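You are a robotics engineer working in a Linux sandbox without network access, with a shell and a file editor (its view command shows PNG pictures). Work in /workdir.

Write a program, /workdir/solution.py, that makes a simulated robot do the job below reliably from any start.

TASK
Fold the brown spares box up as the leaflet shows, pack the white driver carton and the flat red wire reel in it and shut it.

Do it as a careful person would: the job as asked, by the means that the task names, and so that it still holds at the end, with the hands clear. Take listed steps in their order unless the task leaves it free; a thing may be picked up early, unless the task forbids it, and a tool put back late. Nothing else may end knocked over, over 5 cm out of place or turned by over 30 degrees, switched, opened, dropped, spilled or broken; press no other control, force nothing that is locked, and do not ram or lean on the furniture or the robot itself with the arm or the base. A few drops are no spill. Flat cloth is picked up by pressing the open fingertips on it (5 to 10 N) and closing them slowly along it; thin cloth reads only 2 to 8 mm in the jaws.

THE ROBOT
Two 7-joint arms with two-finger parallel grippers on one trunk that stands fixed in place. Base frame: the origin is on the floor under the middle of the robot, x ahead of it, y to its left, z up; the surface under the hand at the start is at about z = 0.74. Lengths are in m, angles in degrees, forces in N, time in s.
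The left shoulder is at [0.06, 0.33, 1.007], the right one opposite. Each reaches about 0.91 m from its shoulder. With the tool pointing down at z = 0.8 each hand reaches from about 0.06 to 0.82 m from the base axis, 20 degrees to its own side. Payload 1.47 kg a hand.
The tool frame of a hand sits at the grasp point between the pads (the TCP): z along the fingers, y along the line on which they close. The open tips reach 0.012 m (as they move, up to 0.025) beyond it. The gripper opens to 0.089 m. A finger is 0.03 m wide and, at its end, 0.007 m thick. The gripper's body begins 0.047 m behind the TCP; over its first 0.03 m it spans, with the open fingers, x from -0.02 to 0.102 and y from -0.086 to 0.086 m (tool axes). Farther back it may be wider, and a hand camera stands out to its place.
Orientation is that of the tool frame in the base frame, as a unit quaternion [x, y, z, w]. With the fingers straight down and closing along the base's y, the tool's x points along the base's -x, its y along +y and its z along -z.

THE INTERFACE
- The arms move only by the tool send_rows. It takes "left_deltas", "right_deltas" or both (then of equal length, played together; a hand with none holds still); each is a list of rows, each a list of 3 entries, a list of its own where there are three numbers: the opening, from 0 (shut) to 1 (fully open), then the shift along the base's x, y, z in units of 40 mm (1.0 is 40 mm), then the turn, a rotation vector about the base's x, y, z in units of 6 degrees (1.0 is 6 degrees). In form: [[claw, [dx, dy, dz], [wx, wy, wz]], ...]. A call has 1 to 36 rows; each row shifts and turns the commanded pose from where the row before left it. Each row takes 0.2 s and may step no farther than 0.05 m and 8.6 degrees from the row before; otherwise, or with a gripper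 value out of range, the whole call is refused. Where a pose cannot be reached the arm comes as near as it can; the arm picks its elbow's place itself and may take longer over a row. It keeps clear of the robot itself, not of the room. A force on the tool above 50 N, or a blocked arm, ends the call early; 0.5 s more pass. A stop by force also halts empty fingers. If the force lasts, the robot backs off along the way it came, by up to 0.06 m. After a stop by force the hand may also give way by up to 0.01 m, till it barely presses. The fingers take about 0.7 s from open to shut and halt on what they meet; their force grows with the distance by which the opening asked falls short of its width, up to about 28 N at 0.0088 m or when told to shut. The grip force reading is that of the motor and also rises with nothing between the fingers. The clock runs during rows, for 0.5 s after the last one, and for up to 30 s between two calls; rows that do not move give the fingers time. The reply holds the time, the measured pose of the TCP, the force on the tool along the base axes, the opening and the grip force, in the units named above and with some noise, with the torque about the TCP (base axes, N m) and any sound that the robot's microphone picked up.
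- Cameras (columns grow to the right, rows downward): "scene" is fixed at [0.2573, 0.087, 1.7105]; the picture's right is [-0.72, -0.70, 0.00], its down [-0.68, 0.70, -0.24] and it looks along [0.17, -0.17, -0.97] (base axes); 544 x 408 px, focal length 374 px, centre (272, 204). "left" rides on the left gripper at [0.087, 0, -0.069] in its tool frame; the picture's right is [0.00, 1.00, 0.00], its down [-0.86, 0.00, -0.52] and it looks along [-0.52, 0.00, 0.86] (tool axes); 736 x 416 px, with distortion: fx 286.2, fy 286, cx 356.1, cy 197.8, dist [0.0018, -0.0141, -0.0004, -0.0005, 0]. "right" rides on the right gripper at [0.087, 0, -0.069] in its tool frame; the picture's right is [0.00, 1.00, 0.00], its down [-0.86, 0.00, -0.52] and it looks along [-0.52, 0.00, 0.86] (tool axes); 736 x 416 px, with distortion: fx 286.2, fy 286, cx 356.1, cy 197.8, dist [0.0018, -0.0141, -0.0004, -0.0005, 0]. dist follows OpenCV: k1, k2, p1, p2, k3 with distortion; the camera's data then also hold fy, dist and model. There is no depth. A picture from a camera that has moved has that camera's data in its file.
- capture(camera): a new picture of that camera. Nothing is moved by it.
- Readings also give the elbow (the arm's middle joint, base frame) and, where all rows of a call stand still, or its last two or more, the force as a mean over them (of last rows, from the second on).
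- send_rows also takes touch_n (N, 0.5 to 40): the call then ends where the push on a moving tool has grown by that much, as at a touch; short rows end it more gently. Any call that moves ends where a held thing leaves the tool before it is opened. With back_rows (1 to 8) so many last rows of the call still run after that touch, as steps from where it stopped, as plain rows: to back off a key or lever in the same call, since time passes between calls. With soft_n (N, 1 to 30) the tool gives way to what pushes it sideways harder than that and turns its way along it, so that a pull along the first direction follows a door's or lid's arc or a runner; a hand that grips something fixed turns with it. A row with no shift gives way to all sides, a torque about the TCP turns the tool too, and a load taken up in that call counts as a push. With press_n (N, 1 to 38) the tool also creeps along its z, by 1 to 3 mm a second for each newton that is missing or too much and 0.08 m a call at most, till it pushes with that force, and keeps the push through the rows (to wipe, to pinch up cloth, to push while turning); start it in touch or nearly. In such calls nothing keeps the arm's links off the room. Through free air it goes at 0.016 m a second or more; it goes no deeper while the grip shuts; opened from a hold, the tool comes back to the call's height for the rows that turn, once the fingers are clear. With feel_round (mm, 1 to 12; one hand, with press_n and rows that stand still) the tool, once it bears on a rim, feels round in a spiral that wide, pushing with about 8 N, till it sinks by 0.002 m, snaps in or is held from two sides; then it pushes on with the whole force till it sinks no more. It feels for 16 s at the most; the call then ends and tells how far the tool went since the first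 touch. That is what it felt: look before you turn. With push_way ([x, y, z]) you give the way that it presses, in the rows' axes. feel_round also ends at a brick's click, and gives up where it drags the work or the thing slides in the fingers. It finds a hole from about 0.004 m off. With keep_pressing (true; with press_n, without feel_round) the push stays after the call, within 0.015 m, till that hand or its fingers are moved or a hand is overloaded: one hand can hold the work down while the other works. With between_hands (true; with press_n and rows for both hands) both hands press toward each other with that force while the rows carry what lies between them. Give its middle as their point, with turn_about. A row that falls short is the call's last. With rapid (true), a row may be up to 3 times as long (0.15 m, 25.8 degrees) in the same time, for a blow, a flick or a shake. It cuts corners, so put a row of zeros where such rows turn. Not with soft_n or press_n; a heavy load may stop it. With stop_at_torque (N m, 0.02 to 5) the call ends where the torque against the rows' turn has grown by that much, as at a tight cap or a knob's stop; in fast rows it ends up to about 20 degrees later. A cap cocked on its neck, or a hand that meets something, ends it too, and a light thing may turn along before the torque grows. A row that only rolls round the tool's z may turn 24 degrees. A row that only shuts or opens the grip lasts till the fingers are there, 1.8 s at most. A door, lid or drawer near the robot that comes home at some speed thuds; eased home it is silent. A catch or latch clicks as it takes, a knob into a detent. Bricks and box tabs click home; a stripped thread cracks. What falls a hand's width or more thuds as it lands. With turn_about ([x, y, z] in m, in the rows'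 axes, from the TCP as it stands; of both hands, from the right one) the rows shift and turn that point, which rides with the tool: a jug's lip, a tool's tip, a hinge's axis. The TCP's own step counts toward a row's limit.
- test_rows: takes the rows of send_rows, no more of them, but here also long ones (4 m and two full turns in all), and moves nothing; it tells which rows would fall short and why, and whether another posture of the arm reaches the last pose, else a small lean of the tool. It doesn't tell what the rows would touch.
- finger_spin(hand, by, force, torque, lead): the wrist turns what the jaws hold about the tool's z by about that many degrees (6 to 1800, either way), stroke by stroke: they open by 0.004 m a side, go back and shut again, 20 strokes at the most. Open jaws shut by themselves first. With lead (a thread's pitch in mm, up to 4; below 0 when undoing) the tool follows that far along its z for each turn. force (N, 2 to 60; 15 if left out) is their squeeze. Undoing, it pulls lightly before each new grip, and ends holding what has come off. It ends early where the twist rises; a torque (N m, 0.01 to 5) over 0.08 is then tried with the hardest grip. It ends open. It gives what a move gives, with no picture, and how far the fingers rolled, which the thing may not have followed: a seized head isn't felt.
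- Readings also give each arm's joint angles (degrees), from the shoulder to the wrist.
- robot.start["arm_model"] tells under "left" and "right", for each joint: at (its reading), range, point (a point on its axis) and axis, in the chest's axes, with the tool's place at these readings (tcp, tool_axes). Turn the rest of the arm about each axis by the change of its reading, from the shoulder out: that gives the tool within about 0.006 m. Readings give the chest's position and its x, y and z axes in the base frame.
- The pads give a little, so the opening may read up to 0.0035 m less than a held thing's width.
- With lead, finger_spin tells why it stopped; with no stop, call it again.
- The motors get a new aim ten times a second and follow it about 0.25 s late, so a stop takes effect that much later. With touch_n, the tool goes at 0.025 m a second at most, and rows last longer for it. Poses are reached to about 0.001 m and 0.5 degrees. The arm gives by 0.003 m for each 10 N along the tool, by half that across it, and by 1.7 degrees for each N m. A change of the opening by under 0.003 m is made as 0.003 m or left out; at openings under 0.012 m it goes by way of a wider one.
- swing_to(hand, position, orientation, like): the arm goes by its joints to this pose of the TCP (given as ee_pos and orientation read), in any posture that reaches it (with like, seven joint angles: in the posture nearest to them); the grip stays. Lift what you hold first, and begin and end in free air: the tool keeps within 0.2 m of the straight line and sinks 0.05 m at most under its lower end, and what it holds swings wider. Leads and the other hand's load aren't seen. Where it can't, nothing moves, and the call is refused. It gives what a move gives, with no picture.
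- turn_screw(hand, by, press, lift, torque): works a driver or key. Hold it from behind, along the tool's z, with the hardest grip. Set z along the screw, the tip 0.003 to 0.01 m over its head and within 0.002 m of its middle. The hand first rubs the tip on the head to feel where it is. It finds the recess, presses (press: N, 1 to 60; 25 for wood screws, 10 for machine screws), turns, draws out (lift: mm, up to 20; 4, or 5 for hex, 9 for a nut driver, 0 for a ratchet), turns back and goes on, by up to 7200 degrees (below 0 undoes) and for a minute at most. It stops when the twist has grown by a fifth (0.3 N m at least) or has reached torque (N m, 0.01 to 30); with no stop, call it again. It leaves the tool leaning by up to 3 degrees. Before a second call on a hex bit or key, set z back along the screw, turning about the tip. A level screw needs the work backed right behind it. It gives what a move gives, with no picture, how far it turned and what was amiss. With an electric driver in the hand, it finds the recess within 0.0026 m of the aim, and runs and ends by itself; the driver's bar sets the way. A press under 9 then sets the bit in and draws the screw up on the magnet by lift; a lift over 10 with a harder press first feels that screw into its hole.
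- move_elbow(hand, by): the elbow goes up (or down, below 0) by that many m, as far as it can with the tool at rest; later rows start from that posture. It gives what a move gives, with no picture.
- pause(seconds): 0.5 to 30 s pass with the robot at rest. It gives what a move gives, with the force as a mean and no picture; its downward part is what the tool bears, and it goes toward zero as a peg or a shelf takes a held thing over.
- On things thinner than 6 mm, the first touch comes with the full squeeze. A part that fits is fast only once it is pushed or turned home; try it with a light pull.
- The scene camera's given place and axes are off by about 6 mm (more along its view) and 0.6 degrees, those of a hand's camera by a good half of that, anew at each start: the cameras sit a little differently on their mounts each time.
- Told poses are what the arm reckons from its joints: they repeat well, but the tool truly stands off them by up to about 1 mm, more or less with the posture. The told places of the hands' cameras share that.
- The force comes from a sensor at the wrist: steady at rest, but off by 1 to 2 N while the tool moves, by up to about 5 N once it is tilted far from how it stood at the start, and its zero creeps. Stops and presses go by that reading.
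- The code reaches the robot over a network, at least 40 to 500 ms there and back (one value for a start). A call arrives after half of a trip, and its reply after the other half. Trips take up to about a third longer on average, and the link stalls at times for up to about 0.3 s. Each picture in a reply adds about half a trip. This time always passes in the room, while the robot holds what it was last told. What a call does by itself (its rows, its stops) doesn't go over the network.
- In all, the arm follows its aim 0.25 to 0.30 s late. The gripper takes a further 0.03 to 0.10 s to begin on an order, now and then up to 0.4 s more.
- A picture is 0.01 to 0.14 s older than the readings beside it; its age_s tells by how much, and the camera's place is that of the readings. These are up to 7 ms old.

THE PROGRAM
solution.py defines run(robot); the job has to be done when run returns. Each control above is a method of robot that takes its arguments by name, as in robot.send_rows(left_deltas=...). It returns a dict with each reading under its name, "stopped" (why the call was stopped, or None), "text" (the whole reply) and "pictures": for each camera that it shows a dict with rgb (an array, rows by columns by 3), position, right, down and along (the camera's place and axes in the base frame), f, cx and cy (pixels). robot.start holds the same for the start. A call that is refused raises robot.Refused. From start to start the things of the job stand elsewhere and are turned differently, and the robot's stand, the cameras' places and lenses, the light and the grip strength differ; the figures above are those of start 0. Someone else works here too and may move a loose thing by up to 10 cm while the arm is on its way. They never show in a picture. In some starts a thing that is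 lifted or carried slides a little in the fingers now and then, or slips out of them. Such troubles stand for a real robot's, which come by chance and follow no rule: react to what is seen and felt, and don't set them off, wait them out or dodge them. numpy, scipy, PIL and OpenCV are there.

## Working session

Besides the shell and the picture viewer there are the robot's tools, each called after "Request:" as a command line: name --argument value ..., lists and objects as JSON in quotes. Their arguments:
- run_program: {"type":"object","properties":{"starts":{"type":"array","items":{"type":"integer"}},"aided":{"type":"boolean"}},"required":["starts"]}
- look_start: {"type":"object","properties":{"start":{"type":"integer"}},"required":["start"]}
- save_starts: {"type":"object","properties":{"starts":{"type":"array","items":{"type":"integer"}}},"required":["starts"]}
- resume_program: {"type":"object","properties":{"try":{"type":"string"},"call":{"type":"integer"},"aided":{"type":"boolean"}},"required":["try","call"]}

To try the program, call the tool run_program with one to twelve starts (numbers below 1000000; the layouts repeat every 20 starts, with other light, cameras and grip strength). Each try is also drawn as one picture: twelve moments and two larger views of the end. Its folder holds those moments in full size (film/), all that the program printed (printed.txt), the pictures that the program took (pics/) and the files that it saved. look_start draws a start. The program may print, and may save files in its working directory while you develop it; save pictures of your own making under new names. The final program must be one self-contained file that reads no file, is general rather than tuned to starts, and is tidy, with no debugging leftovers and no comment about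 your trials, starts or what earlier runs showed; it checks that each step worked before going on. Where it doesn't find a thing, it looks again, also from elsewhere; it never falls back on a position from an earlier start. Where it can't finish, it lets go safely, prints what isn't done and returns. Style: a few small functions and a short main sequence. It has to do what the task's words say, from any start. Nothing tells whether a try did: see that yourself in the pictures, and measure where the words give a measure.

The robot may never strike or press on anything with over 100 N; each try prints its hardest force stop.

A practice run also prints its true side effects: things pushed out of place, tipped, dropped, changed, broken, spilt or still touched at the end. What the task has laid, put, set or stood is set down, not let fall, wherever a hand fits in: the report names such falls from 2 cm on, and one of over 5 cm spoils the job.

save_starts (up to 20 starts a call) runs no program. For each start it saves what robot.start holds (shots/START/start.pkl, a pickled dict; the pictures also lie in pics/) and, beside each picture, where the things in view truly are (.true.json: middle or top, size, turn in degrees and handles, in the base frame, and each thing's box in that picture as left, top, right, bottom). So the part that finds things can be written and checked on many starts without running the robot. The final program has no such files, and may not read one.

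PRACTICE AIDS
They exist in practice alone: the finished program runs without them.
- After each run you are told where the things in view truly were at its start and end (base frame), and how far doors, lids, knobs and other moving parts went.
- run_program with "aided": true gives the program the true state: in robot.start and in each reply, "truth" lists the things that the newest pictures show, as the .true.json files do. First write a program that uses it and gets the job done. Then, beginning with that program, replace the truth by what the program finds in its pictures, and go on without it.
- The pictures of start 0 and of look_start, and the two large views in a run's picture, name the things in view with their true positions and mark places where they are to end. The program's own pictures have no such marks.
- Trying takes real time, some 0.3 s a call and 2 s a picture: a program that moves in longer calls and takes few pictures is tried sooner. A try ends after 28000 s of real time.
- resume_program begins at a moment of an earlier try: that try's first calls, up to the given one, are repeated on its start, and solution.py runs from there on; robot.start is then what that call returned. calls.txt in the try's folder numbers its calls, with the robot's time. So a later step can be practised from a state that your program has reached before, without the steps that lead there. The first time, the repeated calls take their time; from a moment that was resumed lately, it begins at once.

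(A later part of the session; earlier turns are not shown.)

View /workdir/tmp/t5168.png

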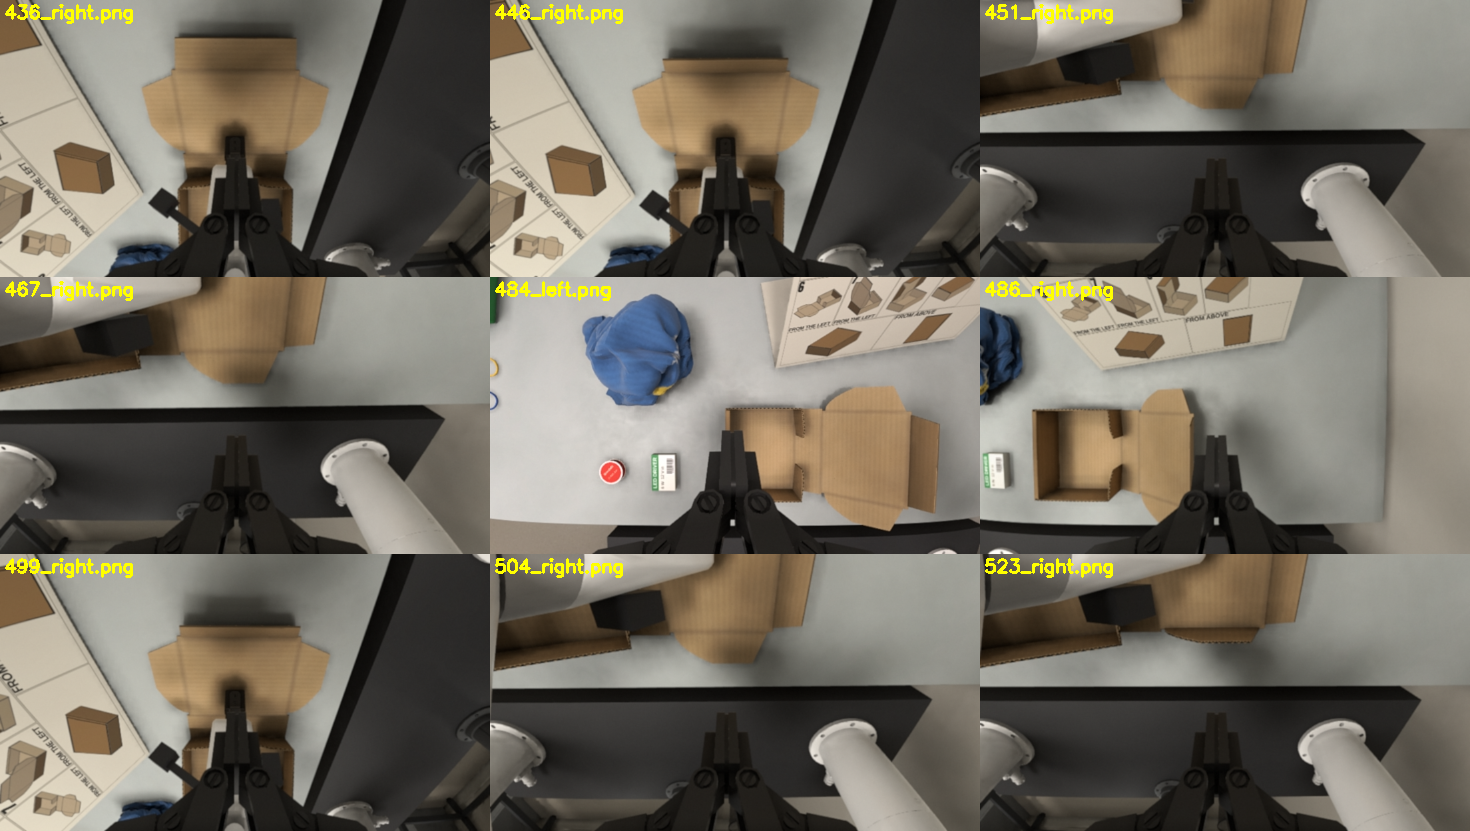

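Request:
run_program --starts '[5273,5294,5315,5336,5357,5378,5399]' --aided false

```text
start 5273: the program ran to its end; ended at 1166 s after 534 calls; force stops 0; side effects: none; picture: runs/080_start5273/film.png
truly, at the start (base frame, m): brown spares box middle [0.41, -0.175, 0.741], turned 167.0 degrees; white driver carton middle [0.315, 0.125, 0.748], turned 111.0 degrees; brown spares box inside top [0.41, -0.177, 0.743], turned 167.0 degrees; flat red wire reel middle [0.452, 0.124, 0.748], turned -112.0 degrees; brown spares box back wall middle [0.388, -0.277, 0.741], turned to -0.0 degrees (shut 90.0, open 0.0); brown spares box left side middle [0.527, -0.201, 0.741], turned to -0.0 degrees (shut 90.0, open 0.0); brown spares box front wall middle [0.433, -0.074, 0.741], turned to -0.0 degrees (shut 90.0, open 0.0); brown spares box right side middle [0.294, -0.149, 0.741], turned to -0.0 degrees (shut 90.0, open 0.0); brown spares box left back ear middle [0.504, -0.301, 0.741], turned to 0.0 degrees (shut 90.0, open 0.0); brown spares box right back ear middle [0.272, -0.25, 0.741], turned to 0.0 degrees (shut 90.0, open 0.0); brown spares box wall top middle [0.44, -0.043, 0.741], turned to -0.0 degrees (shut 90.0, open 0.0); brown spares box left front ear middle [0.549, -0.101, 0.741], turned to -0.0 degrees (shut 90.0, open 0.0); brown spares box right front ear middle [0.317, -0.049, 0.741], turned to -0.0 degrees (shut 90.0, open 0.0); box leaflet middle [0.688, -0.136, 0.873], turned -88.0 degrees; brown spares box lid middle [0.366, -0.374, 0.741], turned to 0.0 degrees (shut 90.0, open 0.0); brown spares box inner wall middle [0.446, -0.014, 0.741], turned to -0.0 degrees (shut 90.0, open 0.0)
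truly, at the end (base frame, m): brown spares box middle [0.386, 0.114, 0.741], turned 180.0 degrees; brown spares box wall top middle [0.386, 0.187, 0.797], turned to 88.9 degrees (shut 90.0, open 0.0); brown spares box lid middle [0.386, 0.107, 0.796], turned to 92.6 degrees (shut 90.0, open 0.0); brown spares box lid flap middle [0.386, 0.179, 0.773], turned to 87.2 degrees (shut 90.0, open 0.0); brown spares box inner wall middle [0.386, 0.183, 0.77], turned to 90.4 degrees (shut 90.0, open 0.0); brown spares box front wall middle [0.386, 0.191, 0.769], turned to 89.5 degrees (shut 90.0, open 0.0); brown spares box right lid wing middle [0.298, 0.11, 0.775], turned to 88.1 degrees (shut 90.0, open 0.0); brown spares box left lid wing middle [0.473, 0.11, 0.775], turned to 88.1 degrees (shut 90.0, open 0.0); brown spares box right side middle [0.294, 0.114, 0.769], turned to 89.3 degrees (shut 90.0, open 0.0); brown spares box left side middle [0.478, 0.114, 0.769], turned to 89.3 degrees (shut 90.0, open 0.0); brown spares box back wall middle [0.386, 0.036, 0.769], turned to 87.7 degrees (shut 90.0, open 0.0); brown spares box left back ear middle [0.448, 0.04, 0.769], turned to 89.5 degrees (shut 90.0, open 0.0); blue workshop t-shirt middle [0.578, 0.358, 0.783], its own corners (two of the hem, then the upper outer ends) [[0.672, 0.366, 0.744], [0.568, 0.339, 0.742], [0.658, 0.487, 0.752], [0.647, 0.298, 0.741]], the middle of its top edge [0.467, 0.39, 0.744], 12% lying open; box leaflet middle [0.688, -0.136, 0.873], turned -88.0 degrees
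truly, parts that move: brown spares box back wall turns from 90 (shut) to 0 (open) degrees: -0 at the start, -0.5 to 90.5 on the way, 87.7 at the end; brown spares box left side turns from 90 (shut) to 0 (open) degrees: -0 at the start, -0 to 140.8 on the way, 89.3 at the end; brown spares box front wall turns from 90 (shut) to 0 (open) degrees: -0 at the start, -0 to 91 on the way, 89.5 at the end; brown spares box right side turns from 90 (shut) to 0 (open) degrees: -0 at the start, -0 to 137.5 on the way, 89.3 at the end; brown spares box left back ear turns from 90 (shut) to 0 (open) degrees: 0 at the start, -12.7 to 162.1 on the way, 89.5 at the end; brown spares box right back ear turns from 90 (shut) to 0 (open) degrees: 0 at the start, -5.7 to 161.4 on the way, 89.5 at the end; brown spares box wall top turns from 90 (shut) to 0 (open) degrees: -0 at the start, -0 to 110.9 on the way, 88.9 at the end; brown spares box left front ear turns from 90 (shut) to 0 (open) degrees: -0 at the start, -12.7 to 162.6 on the way, 89.6 at the end
The box is folded, packed and shut.

start 5294: the program ran to its end; ended at 1394 s after 737 calls; force stops 0; side effects: none; picture: runs/080_start5294/film.png
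truly, at the start (base frame, m): brown spares box middle [0.413, -0.205, 0.741], turned 162.0 degrees; white driver carton middle [0.363, 0.183, 0.748], turned -96.0 degrees; brown spares box inside top [0.412, -0.207, 0.743], turned 162.0 degrees; flat red wire reel middle [0.469, 0.17, 0.748], turned -57.0 degrees; brown spares box inner wall middle [0.463, -0.047, 0.741], turned to -0.0 degrees (shut 90.0, open 0.0); brown spares box back wall middle [0.381, -0.304, 0.741], turned to -0.0 degrees (shut 90.0, open 0.0); brown spares box wall top middle [0.454, -0.076, 0.741], turned to -0.0 degrees (shut 90.0, open 0.0); brown spares box right side middle [0.299, -0.169, 0.741], turned to -0.0 degrees (shut 90.0, open 0.0); brown spares box right back ear middle [0.268, -0.267, 0.741], turned to 0.0 degrees (shut 90.0, open 0.0); brown spares box front wall middle [0.444, -0.106, 0.741], turned to -0.0 degrees (shut 90.0, open 0.0); brown spares box left side middle [0.526, -0.241, 0.741], turned to -0.0 degrees (shut 90.0, open 0.0); brown spares box right front ear middle [0.33, -0.071, 0.741], turned to -0.0 degrees (shut 90.0, open 0.0); brown spares box left back ear middle [0.495, -0.339, 0.741], turned to 0.0 degrees (shut 90.0, open 0.0); brown spares box lid middle [0.351, -0.399, 0.741], turned to 0.0 degrees (shut 90.0, open 0.0); blue workshop t-shirt middle [0.578, 0.358, 0.784], its own corners (two of the hem, then the upper outer ends) [[0.672, 0.366, 0.744], [0.568, 0.339, 0.742], [0.658, 0.487, 0.752], [0.647, 0.298, 0.741]], the middle of its top edge [0.467, 0.39, 0.744], 12% lying open; brown spares box right lid wing middle [0.247, -0.369, 0.741], turned to 0.0 degrees (shut 90.0, open 0.0)
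truly, at the end (base frame, m): brown spares box middle [0.402, 0.231, 0.741], turned 179.0 degrees; white driver carton middle [0.367, 0.221, 0.751], turned 178.0 degrees; brown spares box inside top [0.402, 0.229, 0.743], turned 179.0 degrees; flat red wire reel middle [0.447, 0.256, 0.751], turned -47.0 degrees; brown spares box wall top middle [0.403, 0.304, 0.797], turned to 88.3 degrees (shut 90.0, open 0.0); brown spares box inner wall middle [0.402, 0.3, 0.77], turned to 91.0 degrees (shut 90.0, open 0.0); brown spares box right side middle [0.31, 0.232, 0.769], turned to 89.1 degrees (shut 90.0, open 0.0); brown spares box front wall middle [0.403, 0.308, 0.769], turned to 89.5 degrees (shut 90.0, open 0.0); brown spares box right back ear middle [0.338, 0.156, 0.769], turned to 86.2 degrees (shut 90.0, open 0.0); brown spares box left side middle [0.494, 0.23, 0.769], turned to 89.1 degrees (shut 90.0, open 0.0); brown spares box left back ear middle [0.464, 0.153, 0.769], turned to 82.4 degrees (shut 90.0, open 0.0); brown spares box right lid wing middle [0.311, 0.06, 0.811], turned to 84.6 degrees (shut 90.0, open 0.0); brown spares box back wall middle [0.401, 0.126, 0.743], turned to 2.6 degrees (shut 90.0, open 0.0); brown spares box lid middle [0.4, 0.047, 0.793], turned to 40.7 degrees (shut 90.0, open 0.0); brown spares box lid flap middle [0.399, -0.001, 0.865], turned to 57.3 degrees (shut 90.0, open 0.0); brown spares box left lid wing middle [0.488, 0.058, 0.811], turned to 85.6 degrees (shut 90.0, open 0.0)
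truly, parts that move: brown spares box inner wall turns from 90 (shut) to 0 (open) degrees: -0 at the start, -8 to 108.9 on the way, 91 at the end; brown spares box back wall turns from 90 (shut) to 0 (open) degrees: -0 at the start, -0.3 to 26.6 on the way, 2.6 at the end; brown spares box wall top turns from 90 (shut) to 0 (open) degrees: -0 at the start, -0 to 112.1 on the way, 88.3 at the end; brown spares box right side turns from 90 (shut) to 0 (open) degrees: -0 at the start, -0 to 139.2 on the way, 89.1 at the end; brown spares box right back ear turns from 90 (shut) to 0 (open) degrees: 0 at the start, -9.3 to 164.7 on the way, 86.2 at the end; brown spares box front wall turns from 90 (shut) to 0 (open) degrees: -0 at the start, -0.1 to 90.8 on the way, 89.5 at the end; brown spares box left side turns from 90 (shut) to 0 (open) degrees: -0 at the start, -0 to 142.2 on the way, 89.1 at the end; brown spares box right front ear turns from 90 (shut) to 0 (open) degrees: -0 at the start, -9.4 to 160.6 on the way, 89.6 at the end
Trouble: the box is not where it was.
Trouble: the left arm cannot reach its place.
Trouble: the left arm cannot reach its place.
Trouble: the lid does not stay shut.
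Not done: shut lid

start 5315: the program ran to its end; ended at 1102 s after 543 calls; force stops 0; side effects: none; picture: runs/080_start5315/film.png
truly, at the start (base frame, m): brown spares box middle [0.404, -0.036, 0.741], turned 178.0 degrees; white driver carton middle [0.33, 0.243, 0.748], turned -169.0 degrees; brown spares box inside top [0.404, -0.038, 0.743], turned 178.0 degrees; flat red wire reel middle [0.469, 0.222, 0.748], turned -81.0 degrees; blue workshop t-shirt middle [0.578, 0.408, 0.784], its own corners (two of the hem, then the upper outer ends) [[0.672, 0.416, 0.744], [0.568, 0.389, 0.742], [0.658, 0.537, 0.752], [0.647, 0.348, 0.741]], the middle of its top edge [0.467, 0.44, 0.744], 12% lying open; brown spares box left side middle [0.523, -0.04, 0.741], turned to -0.0 degrees (shut 90.0, open 0.0); box leaflet middle [0.68, -0.031, 0.873], turned -95.0 degrees; brown spares box back wall middle [0.401, -0.14, 0.741], turned to -0.0 degrees (shut 90.0, open 0.0); brown spares box left back ear middle [0.52, -0.143, 0.741], turned to 0.0 degrees (shut 90.0, open 0.0); brown spares box front wall middle [0.408, 0.068, 0.741], turned to -0.0 degrees (shut 90.0, open 0.0); brown spares box left front ear middle [0.527, 0.062, 0.741], turned to -0.0 degrees (shut 90.0, open 0.0); brown spares box wall top middle [0.409, 0.099, 0.741], turned to -0.0 degrees (shut 90.0, open 0.0); brown spares box right side middle [0.285, -0.032, 0.741], turned to -0.0 degrees (shut 90.0, open 0.0); brown spares box lid middle [0.398, -0.239, 0.741], turned to 0.0 degrees (shut 90.0, open 0.0); brown spares box left lid wing middle [0.505, -0.246, 0.741], turned to 0.0 degrees (shut 90.0, open 0.0); brown spares box right back ear middle [0.282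, -0.135, 0.741], turned to 0.0 degrees (shut 90.0, open 0.0)
truly, at the end (base frame, m): brown spares box middle [0.393, 0.114, 0.741], turned 180.0 degrees; brown spares box wall top middle [0.393, 0.187, 0.797], turned to 88.6 degrees (shut 90.0, open 0.0); brown spares box lid middle [0.393, 0.106, 0.796], turned to 92.7 degrees (shut 90.0, open 0.0); brown spares box lid flap middle [0.393, 0.179, 0.772], turned to 87.0 degrees (shut 90.0, open 0.0); brown spares box inner wall middle [0.393, 0.183, 0.77], turned to 90.6 degrees (shut 90.0, open 0.0); brown spares box front wall middle [0.393, 0.19, 0.769], turned to 89.5 degrees (shut 90.0, open 0.0); brown spares box right lid wing middle [0.305, 0.11, 0.775], turned to 88.1 degrees (shut 90.0, open 0.0); brown spares box left lid wing middle [0.481, 0.109, 0.775], turned to 88.1 degrees (shut 90.0, open 0.0); brown spares box right side middle [0.301, 0.114, 0.769], turned to 89.4 degrees (shut 90.0, open 0.0); brown spares box left side middle [0.485, 0.113, 0.769], turned to 89.4 degrees (shut 90.0, open 0.0); brown spares box back wall middle [0.393, 0.036, 0.769], turned to 87.7 degrees (shut 90.0, open 0.0); brown spares box left back ear middle [0.455, 0.04, 0.769], turned to 89.6 degrees (shut 90.0, open 0.0); blue workshop t-shirt middle [0.578, 0.408, 0.784], its own corners (two of the hem, then the upper outer ends) [[0.672, 0.416, 0.744], [0.568, 0.389, 0.742], [0.658, 0.537, 0.752], [0.647, 0.348, 0.741]], the middle of its top edge [0.467, 0.44, 0.744], 12% lying open; box leaflet middle [0.68, -0.031, 0.873], turned -95.0 degrees
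truly, parts that move: brown spares box left side turns from 90 (shut) to 0 (open) degrees: -0 at the start, -0 to 141.6 on the way, 89.4 at the end; brown spares box back wall turns from 90 (shut) to 0 (open) degrees: -0 at the start, -0.6 to 90.5 on the way, 87.7 at the end; brown spares box left back ear turns from 90 (shut) to 0 (open) degrees: 0 at the start, -14.3 to 162 on the way, 89.6 at the end; brown spares box front wall turns from 90 (shut) to 0 (open) degrees: -0 at the start, -0 to 90.8 on the way, 89.5 at the end; brown spares box left front ear turns from 90 (shut) to 0 (open) degrees: -0 at the start, -14.3 to 161.7 on the way, 89.6 at the end; brown spares box wall top turns from 90 (shut) to 0 (open) degrees: -0 at the start, -0 to 109.6 on the way, 88.6 at the end; brown spares box right side turns from 90 (shut) to 0 (open) degrees: -0 at the start, -0 to 139.3 on the way, 89.4 at the end; brown spares box lid turns from 90 (shut) to 0 (open) degrees: 0 at the start, -0.2 to 92.7 on the way, 92.7 at the end
The box is folded, packed and shut.

start 5336: the program ran to its end; ended at 1112 s after 543 calls; force stops 0; side effects: none; picture: runs/080_start5336/film.png
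truly, at the start (base frame, m): brown spares box middle [0.401, -0.145, 0.741], turned -179.0 degrees; white driver carton middle [0.335, 0.154, 0.748], turned 113.0 degrees; brown spares box inside top [0.401, -0.147, 0.743], turned -179.0 degrees; flat red wire reel middle [0.421, 0.117, 0.748], turned -83.0 degrees; blue workshop t-shirt middle [0.578, 0.358, 0.784], its own corners (two of the hem, then the upper outer ends) [[0.672, 0.366, 0.744], [0.568, 0.339, 0.742], [0.658, 0.487, 0.752], [0.647, 0.298, 0.741]], the middle of its top edge [0.467, 0.39, 0.744], 12% lying open; brown spares box inner wall middle [0.398, 0.02, 0.741], turned to -0.0 degrees (shut 90.0, open 0.0); brown spares box back wall middle [0.403, -0.25, 0.741], turned to -0.0 degrees (shut 90.0, open 0.0); brown spares box wall top middle [0.398, -0.01, 0.741], turned to -0.0 degrees (shut 90.0, open 0.0); brown spares box left back ear middle [0.522, -0.245, 0.741], turned to 0.0 degrees (shut 90.0, open 0.0); brown spares box left side middle [0.52, -0.143, 0.741], turned to -0.0 degrees (shut 90.0, open 0.0); box leaflet middle [0.666, -0.143, 0.873], turned -86.0 degrees; brown spares box right back ear middle [0.284, -0.25, 0.741], turned to 0.0 degrees (shut 90.0, open 0.0); brown spares box lid middle [0.405, -0.349, 0.741], turned to 0.0 degrees (shut 90.0, open 0.0); brown spares box right side middle [0.282, -0.148, 0.741], turned to -0.0 degrees (shut 90.0, open 0.0); brown spares box front wall middle [0.399, -0.041, 0.741], turned to -0.0 degrees (shut 90.0, open 0.0); brown spares box left lid wing middle [0.513, -0.35, 0.741], turned to 0.0 degrees (shut 90.0, open 0.0)
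truly, at the end (base frame, m): brown spares box middle [0.368, 0.111, 0.741], turned 180.0 degrees; brown spares box wall top middle [0.368, 0.184, 0.797], turned to 90.2 degrees (shut 90.0, open 0.0); brown spares box lid middle [0.368, 0.103, 0.795], turned to 93.0 degrees (shut 90.0, open 0.0); brown spares box lid flap middle [0.368, 0.176, 0.771], turned to 86.8 degrees (shut 90.0, open 0.0); brown spares box inner wall middle [0.368, 0.18, 0.769], turned to 89.1 degrees (shut 90.0, open 0.0); brown spares box front wall middle [0.368, 0.187, 0.769], turned to 89.5 degrees (shut 90.0, open 0.0); brown spares box left lid wing middle [0.455, 0.106, 0.774], turned to 88.1 degrees (shut 90.0, open 0.0); brown spares box right lid wing middle [0.28, 0.107, 0.774], turned to 88.1 degrees (shut 90.0, open 0.0); brown spares box left side middle [0.459, 0.11, 0.769], turned to 89.4 degrees (shut 90.0, open 0.0); brown spares box right side middle [0.276, 0.111, 0.769], turned to 89.4 degrees (shut 90.0, open 0.0); brown spares box back wall middle [0.367, 0.033, 0.769], turned to 87.8 degrees (shut 90.0, open 0.0); brown spares box left back ear middle [0.43, 0.037, 0.769], turned to 89.6 degrees (shut 90.0, open 0.0); box leaflet middle [0.666, -0.143, 0.873], turned -86.0 degrees; blue workshop t-shirt middle [0.578, 0.357, 0.783], its own corners (two of the hem, then the upper outer ends) [[0.672, 0.366, 0.744], [0.568, 0.339, 0.742], [0.658, 0.487, 0.752], [0.647, 0.298, 0.741]], the middle of its top edge [0.467, 0.39, 0.744], 12% lying open
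truly, parts that move: brown spares box inner wall turns from 90 (shut) to 0 (open) degrees: -0 at the start, -8.1 to 109 on the way, 89.1 at the end; brown spares box back wall turns from 90 (shut) to 0 (open) degrees: -0 at the start, -0.2 to 90.5 on the way, 87.8 at the end; brown spares box wall top turns from 90 (shut) to 0 (open) degrees: -0 at the start, -0 to 114.6 on the way, 90.2 at the end; brown spares box left back ear turns from 90 (shut) to 0 (open) degrees: 0 at the start, -18.5 to 159.2 on the way, 89.6 at the end; brown spares box left side turns from 90 (shut) to 0 (open) degrees: -0 at the start, -0 to 142.9 on the way, 89.4 at the end; brown spares box right back ear turns from 90 (shut) to 0 (open) degrees: 0 at the start, -5.8 to 163.5 on the way, 89.5 at the end; brown spares box lid turns from 90 (shut) to 0 (open) degrees: 0 at the start, -0.2 to 93 on the way, 93 at the end; brown spares box right side turns from 90 (shut) to 0 (open) degrees: -0 at the start, -0 to 137.5 on the way, 89.4 at the end
The box is folded, packed and shut.

start 5357: the program ran to its end; ended at 1029 s after 523 calls; force stops 0; side effects: none; picture: runs/080_start5357/film.png
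truly, at the start (base frame, m): brown spares box middle [0.452, -0.237, 0.741], turned 169.0 degrees; white driver carton middle [0.363, 0.065, 0.748], turned 68.0 degrees; brown spares box inside top [0.451, -0.238, 0.743], turned 169.0 degrees; flat red wire reel middle [0.462, 0.123, 0.748], turned -73.0 degrees; brown spares box inner wall middle [0.485, -0.075, 0.741], turned to -0.0 degrees (shut 90.0, open 0.0); brown spares box back wall middle [0.431, -0.339, 0.741], turned to -0.0 degrees (shut 90.0, open 0.0); brown spares box wall top middle [0.479, -0.104, 0.741], turned to -0.0 degrees (shut 90.0, open 0.0); brown spares box lid middle [0.411, -0.436, 0.741], turned to 0.0 degrees (shut 90.0, open 0.0); brown spares box right back ear middle [0.315, -0.314, 0.741], turned to 0.0 degrees (shut 90.0, open 0.0); brown spares box left back ear middle [0.548, -0.361, 0.741], turned to 0.0 degrees (shut 90.0, open 0.0); brown spares box front wall middle [0.473, -0.135, 0.741], turned to -0.0 degrees (shut 90.0, open 0.0); brown spares box right front ear middle [0.356, -0.113, 0.741], turned to -0.0 degrees (shut 90.0, open 0.0); brown spares box right side middle [0.335, -0.213, 0.741], turned to 0.0 degrees (shut 90.0, open 0.0); brown spares box right lid wing middle [0.305, -0.418, 0.741], turned to 0.0 degrees (shut 90.0, open 0.0); brown spares box left side middle [0.569, -0.26, 0.741], turned to -0.0 degrees (shut 90.0, open 0.0); brown spares box left lid wing middle [0.517, -0.461, 0.741], turned to 0.0 degrees (shut 90.0, open 0.0)
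truly, at the end (base frame, m): brown spares box middle [0.427, 0.111, 0.741], turned -180.0 degrees; brown spares box wall top middle [0.426, 0.184, 0.797], turned to 88.9 degrees (shut 90.0, open 0.0); brown spares box lid middle [0.427, 0.104, 0.796], turned to 92.9 degrees (shut 90.0, open 0.0); brown spares box lid flap middle [0.426, 0.176, 0.772], turned to 86.9 degrees (shut 90.0, open 0.0); brown spares box inner wall middle [0.426, 0.181, 0.77], turned to 90.4 degrees (shut 90.0, open 0.0); brown spares box front wall middle [0.426, 0.188, 0.769], turned to 89.5 degrees (shut 90.0, open 0.0); brown spares box left lid wing middle [0.514, 0.107, 0.775], turned to 88.1 degrees (shut 90.0, open 0.0); brown spares box right lid wing middle [0.339, 0.107, 0.775], turned to 88.1 degrees (shut 90.0, open 0.0); brown spares box left side middle [0.518, 0.111, 0.769], turned to 89.4 degrees (shut 90.0, open 0.0); brown spares box right side middle [0.335, 0.111, 0.769], turned to 89.4 degrees (shut 90.0, open 0.0); brown spares box back wall middle [0.427, 0.033, 0.769], turned to 87.7 degrees (shut 90.0, open 0.0); blue workshop t-shirt middle [0.628, 0.307, 0.783], its own corners (two of the hem, then the upper outer ends) [[0.722, 0.316, 0.744], [0.618, 0.289, 0.742], [0.707, 0.438, 0.752], [0.697, 0.248, 0.741]], the middle of its top edge [0.517, 0.34, 0.744], 12% lying open; box leaflet middle [0.718, -0.223, 0.873], turned -90.0 degrees
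truly, parts that move: brown spares box inner wall turns from 90 (shut) to 0 (open) degrees: -0 at the start, -7.2 to 108.2 on the way, 90.4 at the end; brown spares box back wall turns from 90 (shut) to 0 (open) degrees: -0 at the start, -0.1 to 90.5 on the way, 87.7 at the end; brown spares box wall top turns from 90 (shut) to 0 (open) degrees: -0 at the start, -0 to 111.2 on the way, 88.9 at the end; brown spares box lid turns from 90 (shut) to 0 (open) degrees: 0 at the start, -0.2 to 92.9 on the way, 92.9 at the end; brown spares box right back ear turns from 90 (shut) to 0 (open) degrees: 0 at the start, -6.8 to 161.2 on the way, 89.5 at the end; brown spares box left back ear turns from 90 (shut) to 0 (open) degrees: 0 at the start, -13.8 to 161.1 on the way, 89.5 at the end; brown spares box front wall turns from 90 (shut) to 0 (open) degrees: -0 at the start, -0.1 to 91.1 on the way, 89.5 at the end; brown spares box right front ear turns from 90 (shut) to 0 (open) degrees: -0 at the start, -6.8 to 159.4 on the way, 89.6 at the end
The box is folded, packed and shut.

start 5378: the program ran to its end; ended at 854 s after 436 calls; force stops 0; side effects: pressed on wallx- with the arm or base; picture: runs/080_start5378/film.png
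truly, at the start (base frame, m): brown spares box middle [0.41, -0.123, 0.741], turned -169.0 degrees; white driver carton middle [0.347, 0.224, 0.748], turned 172.0 degrees; brown spares box inside top [0.41, -0.124, 0.743], turned -169.0 degrees; flat red wire reel middle [0.437, 0.189, 0.748], turned -99.0 degrees; brown spares box left side middle [0.527, -0.1, 0.741], turned to -0.0 degrees (shut 90.0, open 0.0); brown spares box front wall middle [0.39, -0.02, 0.741], turned to -0.0 degrees (shut 90.0, open 0.0); brown spares box left front ear middle [0.507, 0.001, 0.741], turned to -0.0 degrees (shut 90.0, open 0.0); brown spares box back wall middle [0.43, -0.225, 0.741], turned to -0.0 degrees (shut 90.0, open 0.0); brown spares box wall top middle [0.384, 0.01, 0.741], turned to -0.0 degrees (shut 90.0, open 0.0); brown spares box left back ear middle [0.546, -0.201, 0.741], turned to 0.0 degrees (shut 90.0, open 0.0); box leaflet middle [0.681, 0.011, 0.873], turned -85.0 degrees; brown spares box inner wall middle [0.378, 0.04, 0.741], turned to -0.0 degrees (shut 90.0, open 0.0); brown spares box right side middle [0.293, -0.146, 0.741], turned to -0.0 degrees (shut 90.0, open 0.0); brown spares box right front ear middle [0.273, -0.045, 0.741], turned to -0.0 degrees (shut 90.0, open 0.0); brown spares box right back ear middle [0.313, -0.246, 0.741], turned to 0.0 degrees (shut 90.0, open 0.0); brown spares box lid middle [0.449, -0.322, 0.741], turned to 0.0 degrees (shut 90.0, open 0.0)
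truly, at the end (base frame, m): brown spares box middle [0.382, 0.11, 0.741], turned 180.0 degrees; white driver carton middle [0.319, 0.305, 0.748], turned -180.0 degrees; brown spares box inside top [0.382, 0.108, 0.743], turned 180.0 degrees; flat red wire reel middle [0.319, 0.422, 0.748], turned -80.0 degrees; brown spares box wall top middle [0.383, 0.183, 0.797], turned to 87.9 degrees (shut 90.0, open 0.0); brown spares box inner wall middle [0.383, 0.179, 0.77], turned to 91.3 degrees (shut 90.0, open 0.0); brown spares box front wall middle [0.383, 0.187, 0.769], turned to 89.5 degrees (shut 90.0, open 0.0); brown spares box left front ear middle [0.445, 0.183, 0.769], turned to 89.6 degrees (shut 90.0, open 0.0); brown spares box right front ear middle [0.32, 0.183, 0.769], turned to 89.6 degrees (shut 90.0, open 0.0); brown spares box left side middle [0.474, 0.11, 0.769], turned to 89.1 degrees (shut 90.0, open 0.0); brown spares box right side middle [0.29, 0.11, 0.769], turned to 89.1 degrees (shut 90.0, open 0.0); brown spares box left back ear middle [0.445, 0.034, 0.769], turned to 84.7 degrees (shut 90.0, open 0.0); brown spares box right back ear middle [0.32, 0.034, 0.769], turned to 84.6 degrees (shut 90.0, open 0.0); brown spares box lid flap middle [0.382, -0.185, 0.752], turned to 27.2 degrees (shut 90.0, open 0.0); brown spares box back wall middle [0.382, 0.005, 0.741], turned to 0.0 degrees (shut 90.0, open 0.0); brown spares box lid middle [0.382, -0.094, 0.741], turned to -0.0 degrees (shut 90.0, open 0.0)
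truly, parts that move: brown spares box left side turns from 90 (shut) to 0 (open) degrees: -0 at the start, -0 to 142.9 on the way, 89.1 at the end; brown spares box front wall turns from 90 (shut) to 0 (open) degrees: -0 at the start, -0 to 90.7 on the way, 89.5 at the end; brown spares box left front ear turns from 90 (shut) to 0 (open) degrees: -0 at the start, -18.7 to 170.1 on the way, 89.6 at the end; brown spares box back wall turns from 90 (shut) to 0 (open) degrees: -0 at the start, -0.5 to 0.2 on the way, 0 at the end; brown spares box wall top turns from 90 (shut) to 0 (open) degrees: -0 at the start, -0 to 110.7 on the way, 87.9 at the end; brown spares box left back ear turns from 90 (shut) to 0 (open) degrees: 0 at the start, -18.7 to 161.5 on the way, 84.7 at the end; brown spares box inner wall turns from 90 (shut) to 0 (open) degrees: -0 at the start, -7 to 110.8 on the way, 91.3 at the end; brown spares box right side turns from 90 (shut) to 0 (open) degrees: -0 at the start, -0 to 138.9 on the way, 89.1 at the end
Trouble: the right arm ran into something.
The right hand could not be lifted clear.
Trouble: the right arm ran into something.
Trouble: the right arm ran into something.
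Trouble: the right arm ran into something.
Not done: fold back wall, fold wings, right box, pack, shut lid

start 5399: the program ran to its end; ended at 1083 s after 543 calls; force stops 0; side effects: none; picture: runs/080_start5399/film.png
truly, at the start (base frame, m): brown spares box middle [0.534, -0.297, 0.741], turned -155.0 degrees; white driver carton middle [0.414, 0.083, 0.748], turned 142.0 degrees; brown spares box inside top [0.535, -0.299, 0.743], turned -155.0 degrees; flat red wire reel middle [0.543, 0.041, 0.748], turned -101.0 degrees; brown spares box inner wall middle [0.464, -0.147, 0.741], turned to -0.0 degrees (shut 90.0, open 0.0); blue workshop t-shirt middle [0.678, 0.258, 0.784], its own corners (two of the hem, then the upper outer ends) [[0.772, 0.266, 0.744], [0.668, 0.239, 0.742], [0.758, 0.387, 0.752], [0.747, 0.198, 0.741]], the middle of its top edge [0.567, 0.29, 0.744], 12% lying open; brown spares box wall top middle [0.477, -0.175, 0.741], turned to -0.0 degrees (shut 90.0, open 0.0); brown spares box left front ear middle [0.599, -0.154, 0.741], turned to -0.0 degrees (shut 90.0, open 0.0); brown spares box front wall middle [0.49, -0.203, 0.741], turned to -0.0 degrees (shut 90.0, open 0.0); brown spares box right back ear middle [0.47, -0.44, 0.741], turned to 0.0 degrees (shut 90.0, open 0.0); brown spares box right lid wing middle [0.524, -0.53, 0.741], turned to 0.0 degrees (shut 90.0, open 0.0); brown spares box right side middle [0.426, -0.347, 0.741], turned to -0.0 degrees (shut 90.0, open 0.0); brown spares box right front ear middle [0.383, -0.254, 0.741], turned to -0.0 degrees (shut 90.0, open 0.0)
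truly, at the end (base frame, m): brown spares box middle [0.47, 0.111, 0.741], turned 180.0 degrees; brown spares box wall top middle [0.47, 0.185, 0.797], turned to 87.0 degrees (shut 90.0, open 0.0); brown spares box lid middle [0.47, 0.104, 0.796], turned to 92.5 degrees (shut 90.0, open 0.0); brown spares box lid flap middle [0.47, 0.177, 0.773], turned to 87.3 degrees (shut 90.0, open 0.0); brown spares box inner wall middle [0.47, 0.181, 0.77], turned to 92.3 degrees (shut 90.0, open 0.0); brown spares box front wall middle [0.47, 0.188, 0.769], turned to 89.5 degrees (shut 90.0, open 0.0); brown spares box right lid wing middle [0.382, 0.108, 0.775], turned to 88.0 degrees (shut 90.0, open 0.0); brown spares box left side middle [0.562, 0.111, 0.769], turned to 89.3 degrees (shut 90.0, open 0.0); brown spares box right side middle [0.378, 0.111, 0.769], turned to 89.3 degrees (shut 90.0, open 0.0); brown spares box back wall middle [0.47, 0.034, 0.769], turned to 87.7 degrees (shut 90.0, open 0.0); blue workshop t-shirt middle [0.678, 0.258, 0.783], its own corners (two of the hem, then the upper outer ends) [[0.772, 0.266, 0.744], [0.668, 0.239, 0.742], [0.758, 0.387, 0.752], [0.747, 0.198, 0.741]], the middle of its top edge [0.567, 0.29, 0.744], 12% lying open; box leaflet middle [0.791, -0.175, 0.873], turned -82.0 degrees
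truly, parts that move: brown spares box inner wall turns from 90 (shut) to 0 (open) degrees: -0 at the start, -7.2 to 109 on the way, 92.3 at the end; brown spares box wall top turns from 90 (shut) to 0 (open) degrees: -0 at the start, -0 to 109.6 on the way, 87 at the end; brown spares box left front ear turns from 90 (shut) to 0 (open) degrees: -0 at the start, -14.5 to 163.4 on the way, 89.6 at the end; brown spares box front wall turns from 90 (shut) to 0 (open) degrees: -0 at the start, -0 to 90.8 on the way, 89.5 at the end; brown spares box right back ear turns from 90 (shut) to 0 (open) degrees: 0 at the start, -13.4 to 160.1 on the way, 89.6 at the end; brown spares box right lid wing turns from 90 (shut) to 0 (open) degrees: 0 at the start, 0 to 162.7 on the way, 88 at the end; brown spares box right side turns from 90 (shut) to 0 (open) degrees: -0 at the start, -0 to 141 on the way, 89.3 at the end; brown spares box right front ear turns from 90 (shut) to 0 (open) degrees: -0 at the start, -13.5 to 164 on the way, 89.6 at the end
The box is folded, packed and shut.
```

View /workdir/runs/080_start5378/film.png

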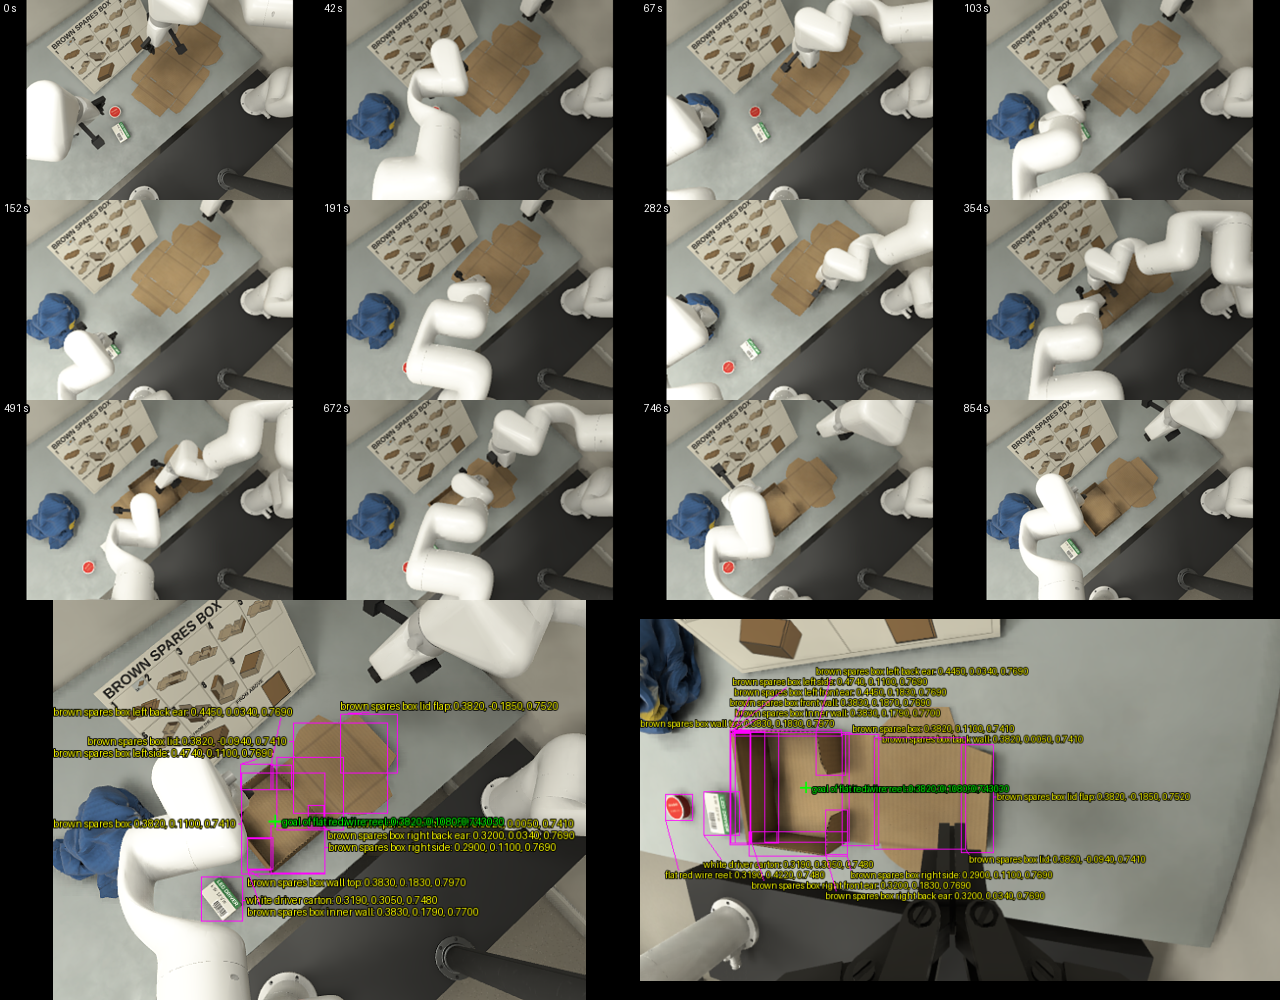

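```bash
cd /workdir; sed -n '335,436p' runs/080_start5378/calls.txt | cut -c1-100 | paste - - - | cut -c1-200; cat ex; cat sm | head -40
```

```text
335 686.7 s send_rows	336 688.7 s send_rows	337 692.7 s send_rows
338 694.0 s send_rows	339 695.0 s send_rows	340 696.6 s send_rows
341 699.6 s send_rows	342 702.1 s send_rows	343 703.1 s send_rows
344 705.5 s send_rows	345 706.5 s send_rows	346 707.5 s send_rows
347 707.7 s capture	348 709.8 s send_rows	349 711.4 s send_rows
350 714.1 s send_rows	351 718.1 s send_rows	352 719.7 s send_rows
353 722.1 s send_rows	354 726.2 s send_rows	355 727.0 s send_rows
356 729.0 s send_rows	357 730.0 s send_rows	358 732.0 s send_rows
359 733.0 s move_elbow	360 734.0 s send_rows	361 735.4 s send_rows
362 737.0 s swing_to	363 739.2 s send_rows	364 740.4 s move_elbow
365 742.1 s send_rows	366 743.9 s send_rows	367 745.6 s swing_to
368 747.4 s send_rows	369 748.4 s send_rows	370 748.6 s capture
371 749.7 s send_rows	372 750.0 s capture	373 753.6 s send_rows
374 756.1 s send_rows	375 760.1 s send_rows	376 761.7 s send_rows
377 763.7 s send_rows	378 764.8 s move_elbow	379 767.9 s send_rows
380 769.6 s send_rows	381 770.6 s send_rows	382 772.6 s send_rows
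383 773.6 s send_rows	384 775.5 s send_rows	385 776.6 s move_elbow
386 777.6 s send_rows	387 779.0 s send_rows	388 780.5 s swing_to
389 782.5 s send_rows	390 783.6 s move_elbow	391 784.5 s send_rows
392 785.5 s send_rows	393 786.7 s swing_to	394 788.5 s send_rows
395 789.4 s send_rows	396 789.6 s capture	397 790.8 s send_rows
398 791.0 s capture	399 793.4 s send_rows	400 796.0 s send_rows
401 799.8 s send_rows	402 801.3 s send_rows	403 803.3 s send_rows
404 804.4 s move_elbow	405 806.4 s send_rows	406 808.1 s send_rows
407 809.1 s send_rows	408 811.1 s send_rows	409 812.0 s send_rows
410 814.0 s send_rows	411 815.1 s move_elbow	412 816.1 s send_rows
413 817.4 s send_rows	414 819.0 s swing_to	415 821.2 s send_rows
416 822.3 s move_elbow	417 823.2 s send_rows	418 824.4 s send_rows
419 825.7 s swing_to	420 827.5 s send_rows	421 828.4 s send_rows
422 828.6 s capture	423 829.8 s send_rows	424 830.0 s capture
425 832.6 s send_rows	426 835.1 s send_rows	427 838.9 s send_rows
428 840.5 s send_rows	429 842.5 s send_rows	430 843.5 s move_elbow
431 845.9 s send_rows	432 847.7 s send_rows	433 848.6 s send_rows
434 850.6 s send_rows	435 851.6 s send_rows	436 853.6 s send_rows
#!/usr/bin/env python3
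"""ex RUN step call  < code   (body of exp(job), with L, R, peek)"""
import sys,glob,json,py_compile,textwrap
a=sys.argv[1:]; src=''.join(open(f'/workdir/src/{f}.py').read() for f in ('a_base','b_see','c_steps'))
d=(glob.glob(f'/workdir/runs/{a[0]}') or sorted(glob.glob(f'/workdir/runs/{a[0]}*')))[-1]
l=[l for l in open(d+'/printed.txt') if l.startswith(f'#STEP {a[1]} ')][0].split(' ',4)
cfg={'first':0,'call':int(a[2]) if len(a)>2 else int(l[3]),'state':json.loads(l[4])}
if len(a)>2: cfg['state']['gaps']=None
print(d.split('/')[-1],'call',cfg['call'])
src+='\ndef exp(job):\n    L, R = job.left, job.right\n'+textwrap.indent(sys.stdin.read(),'    ')+'\nSTEPS = [exp]\ndef let_go(job): pass\ndef attempt(job, step): step(job); return True\n'
src+=f'\n_CFG = {cfg!r}\n'+open('/workdir/src/dbg.py').read()
open('/workdir/solution.py','w').write(src); py_compile.compile('/workdir/solution.py',doraise=True)
#!/bin/bash
# summary of runs with this prefix
cd /workdir; for d in runs/$1*; do r=$(basename $d); echo "== $r $(grep -o '^#STEP [0-9]* [a-z_]* [0-9]*' $d/printed.txt | awk '{printf "%s:%s ", $2, $4}')"
./lg $r 'Not done|Trouble|folded|blocked|limit|short|E-4[3-9]|Error|False|MOVED|lifted|carry.*left the' 40 | grep -v '^==' | grep -v 'rise<survey' | sed 's/TRUE.*MOVED/MOVED/' | cut -c1-${2:-170}; done
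```

```bash
cd /workdir && python3 - <<'E'
import glob,cv2,numpy as np
P=sorted(glob.glob('/workdir/runs/080_start5294/pics/*.png'),key=lambda p:int(p.split('/')[-1].split('_')[0]))
print([p.split('/')[-1][:-4] for p in P])
k=[i for i,p in enumerate(P) if 340<int(p.split('/')[-1].split('_')[0])][0]
t=[]
for p in P[k:k+20]:
    i=cv2.resize(cv2.imread(p),(368,208)); cv2.putText(i,p.split('/')[-1],(4,18),0,0.6,(0,255,255),2); t.append(i)
cv2.imwrite('/workdir/tmp/t5294.png',np.vstack([np.hstack(t[k:k+4]) for k in range(0,20,4)]))
E
./bd
```

```text
['000_scene', '000_left', '000_right', '011_left', '013_right', '021_left', '024_left', '028_left', '031_left', '039_right', '042_right', '046_right', '049_right', '064_left', '066_right', '074_left', '093_left', '098_left', '116_left', '129_left', '131_right', '148_right', '165_right', '179_right', '188_right', '200_right', '215_right', '238_right', '247_right', '257_right', '276_left', '288_left', '297_left', '325_left', '381_right', '400_right', '424_right', '438_right', '448_right', '453_right', '469_right', '488_right', '494_right', '513_right', '521_left', '525_left', '541_left', '545_left', '557_left', '561_left', '577_left', '582_left', '611_left', '627_left', '629_right', '633_left', '649_left', '651_right', '655_left', '671_left', '673_right', '677_left', '707_left', '736_left', '764_left', '794_left']
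```

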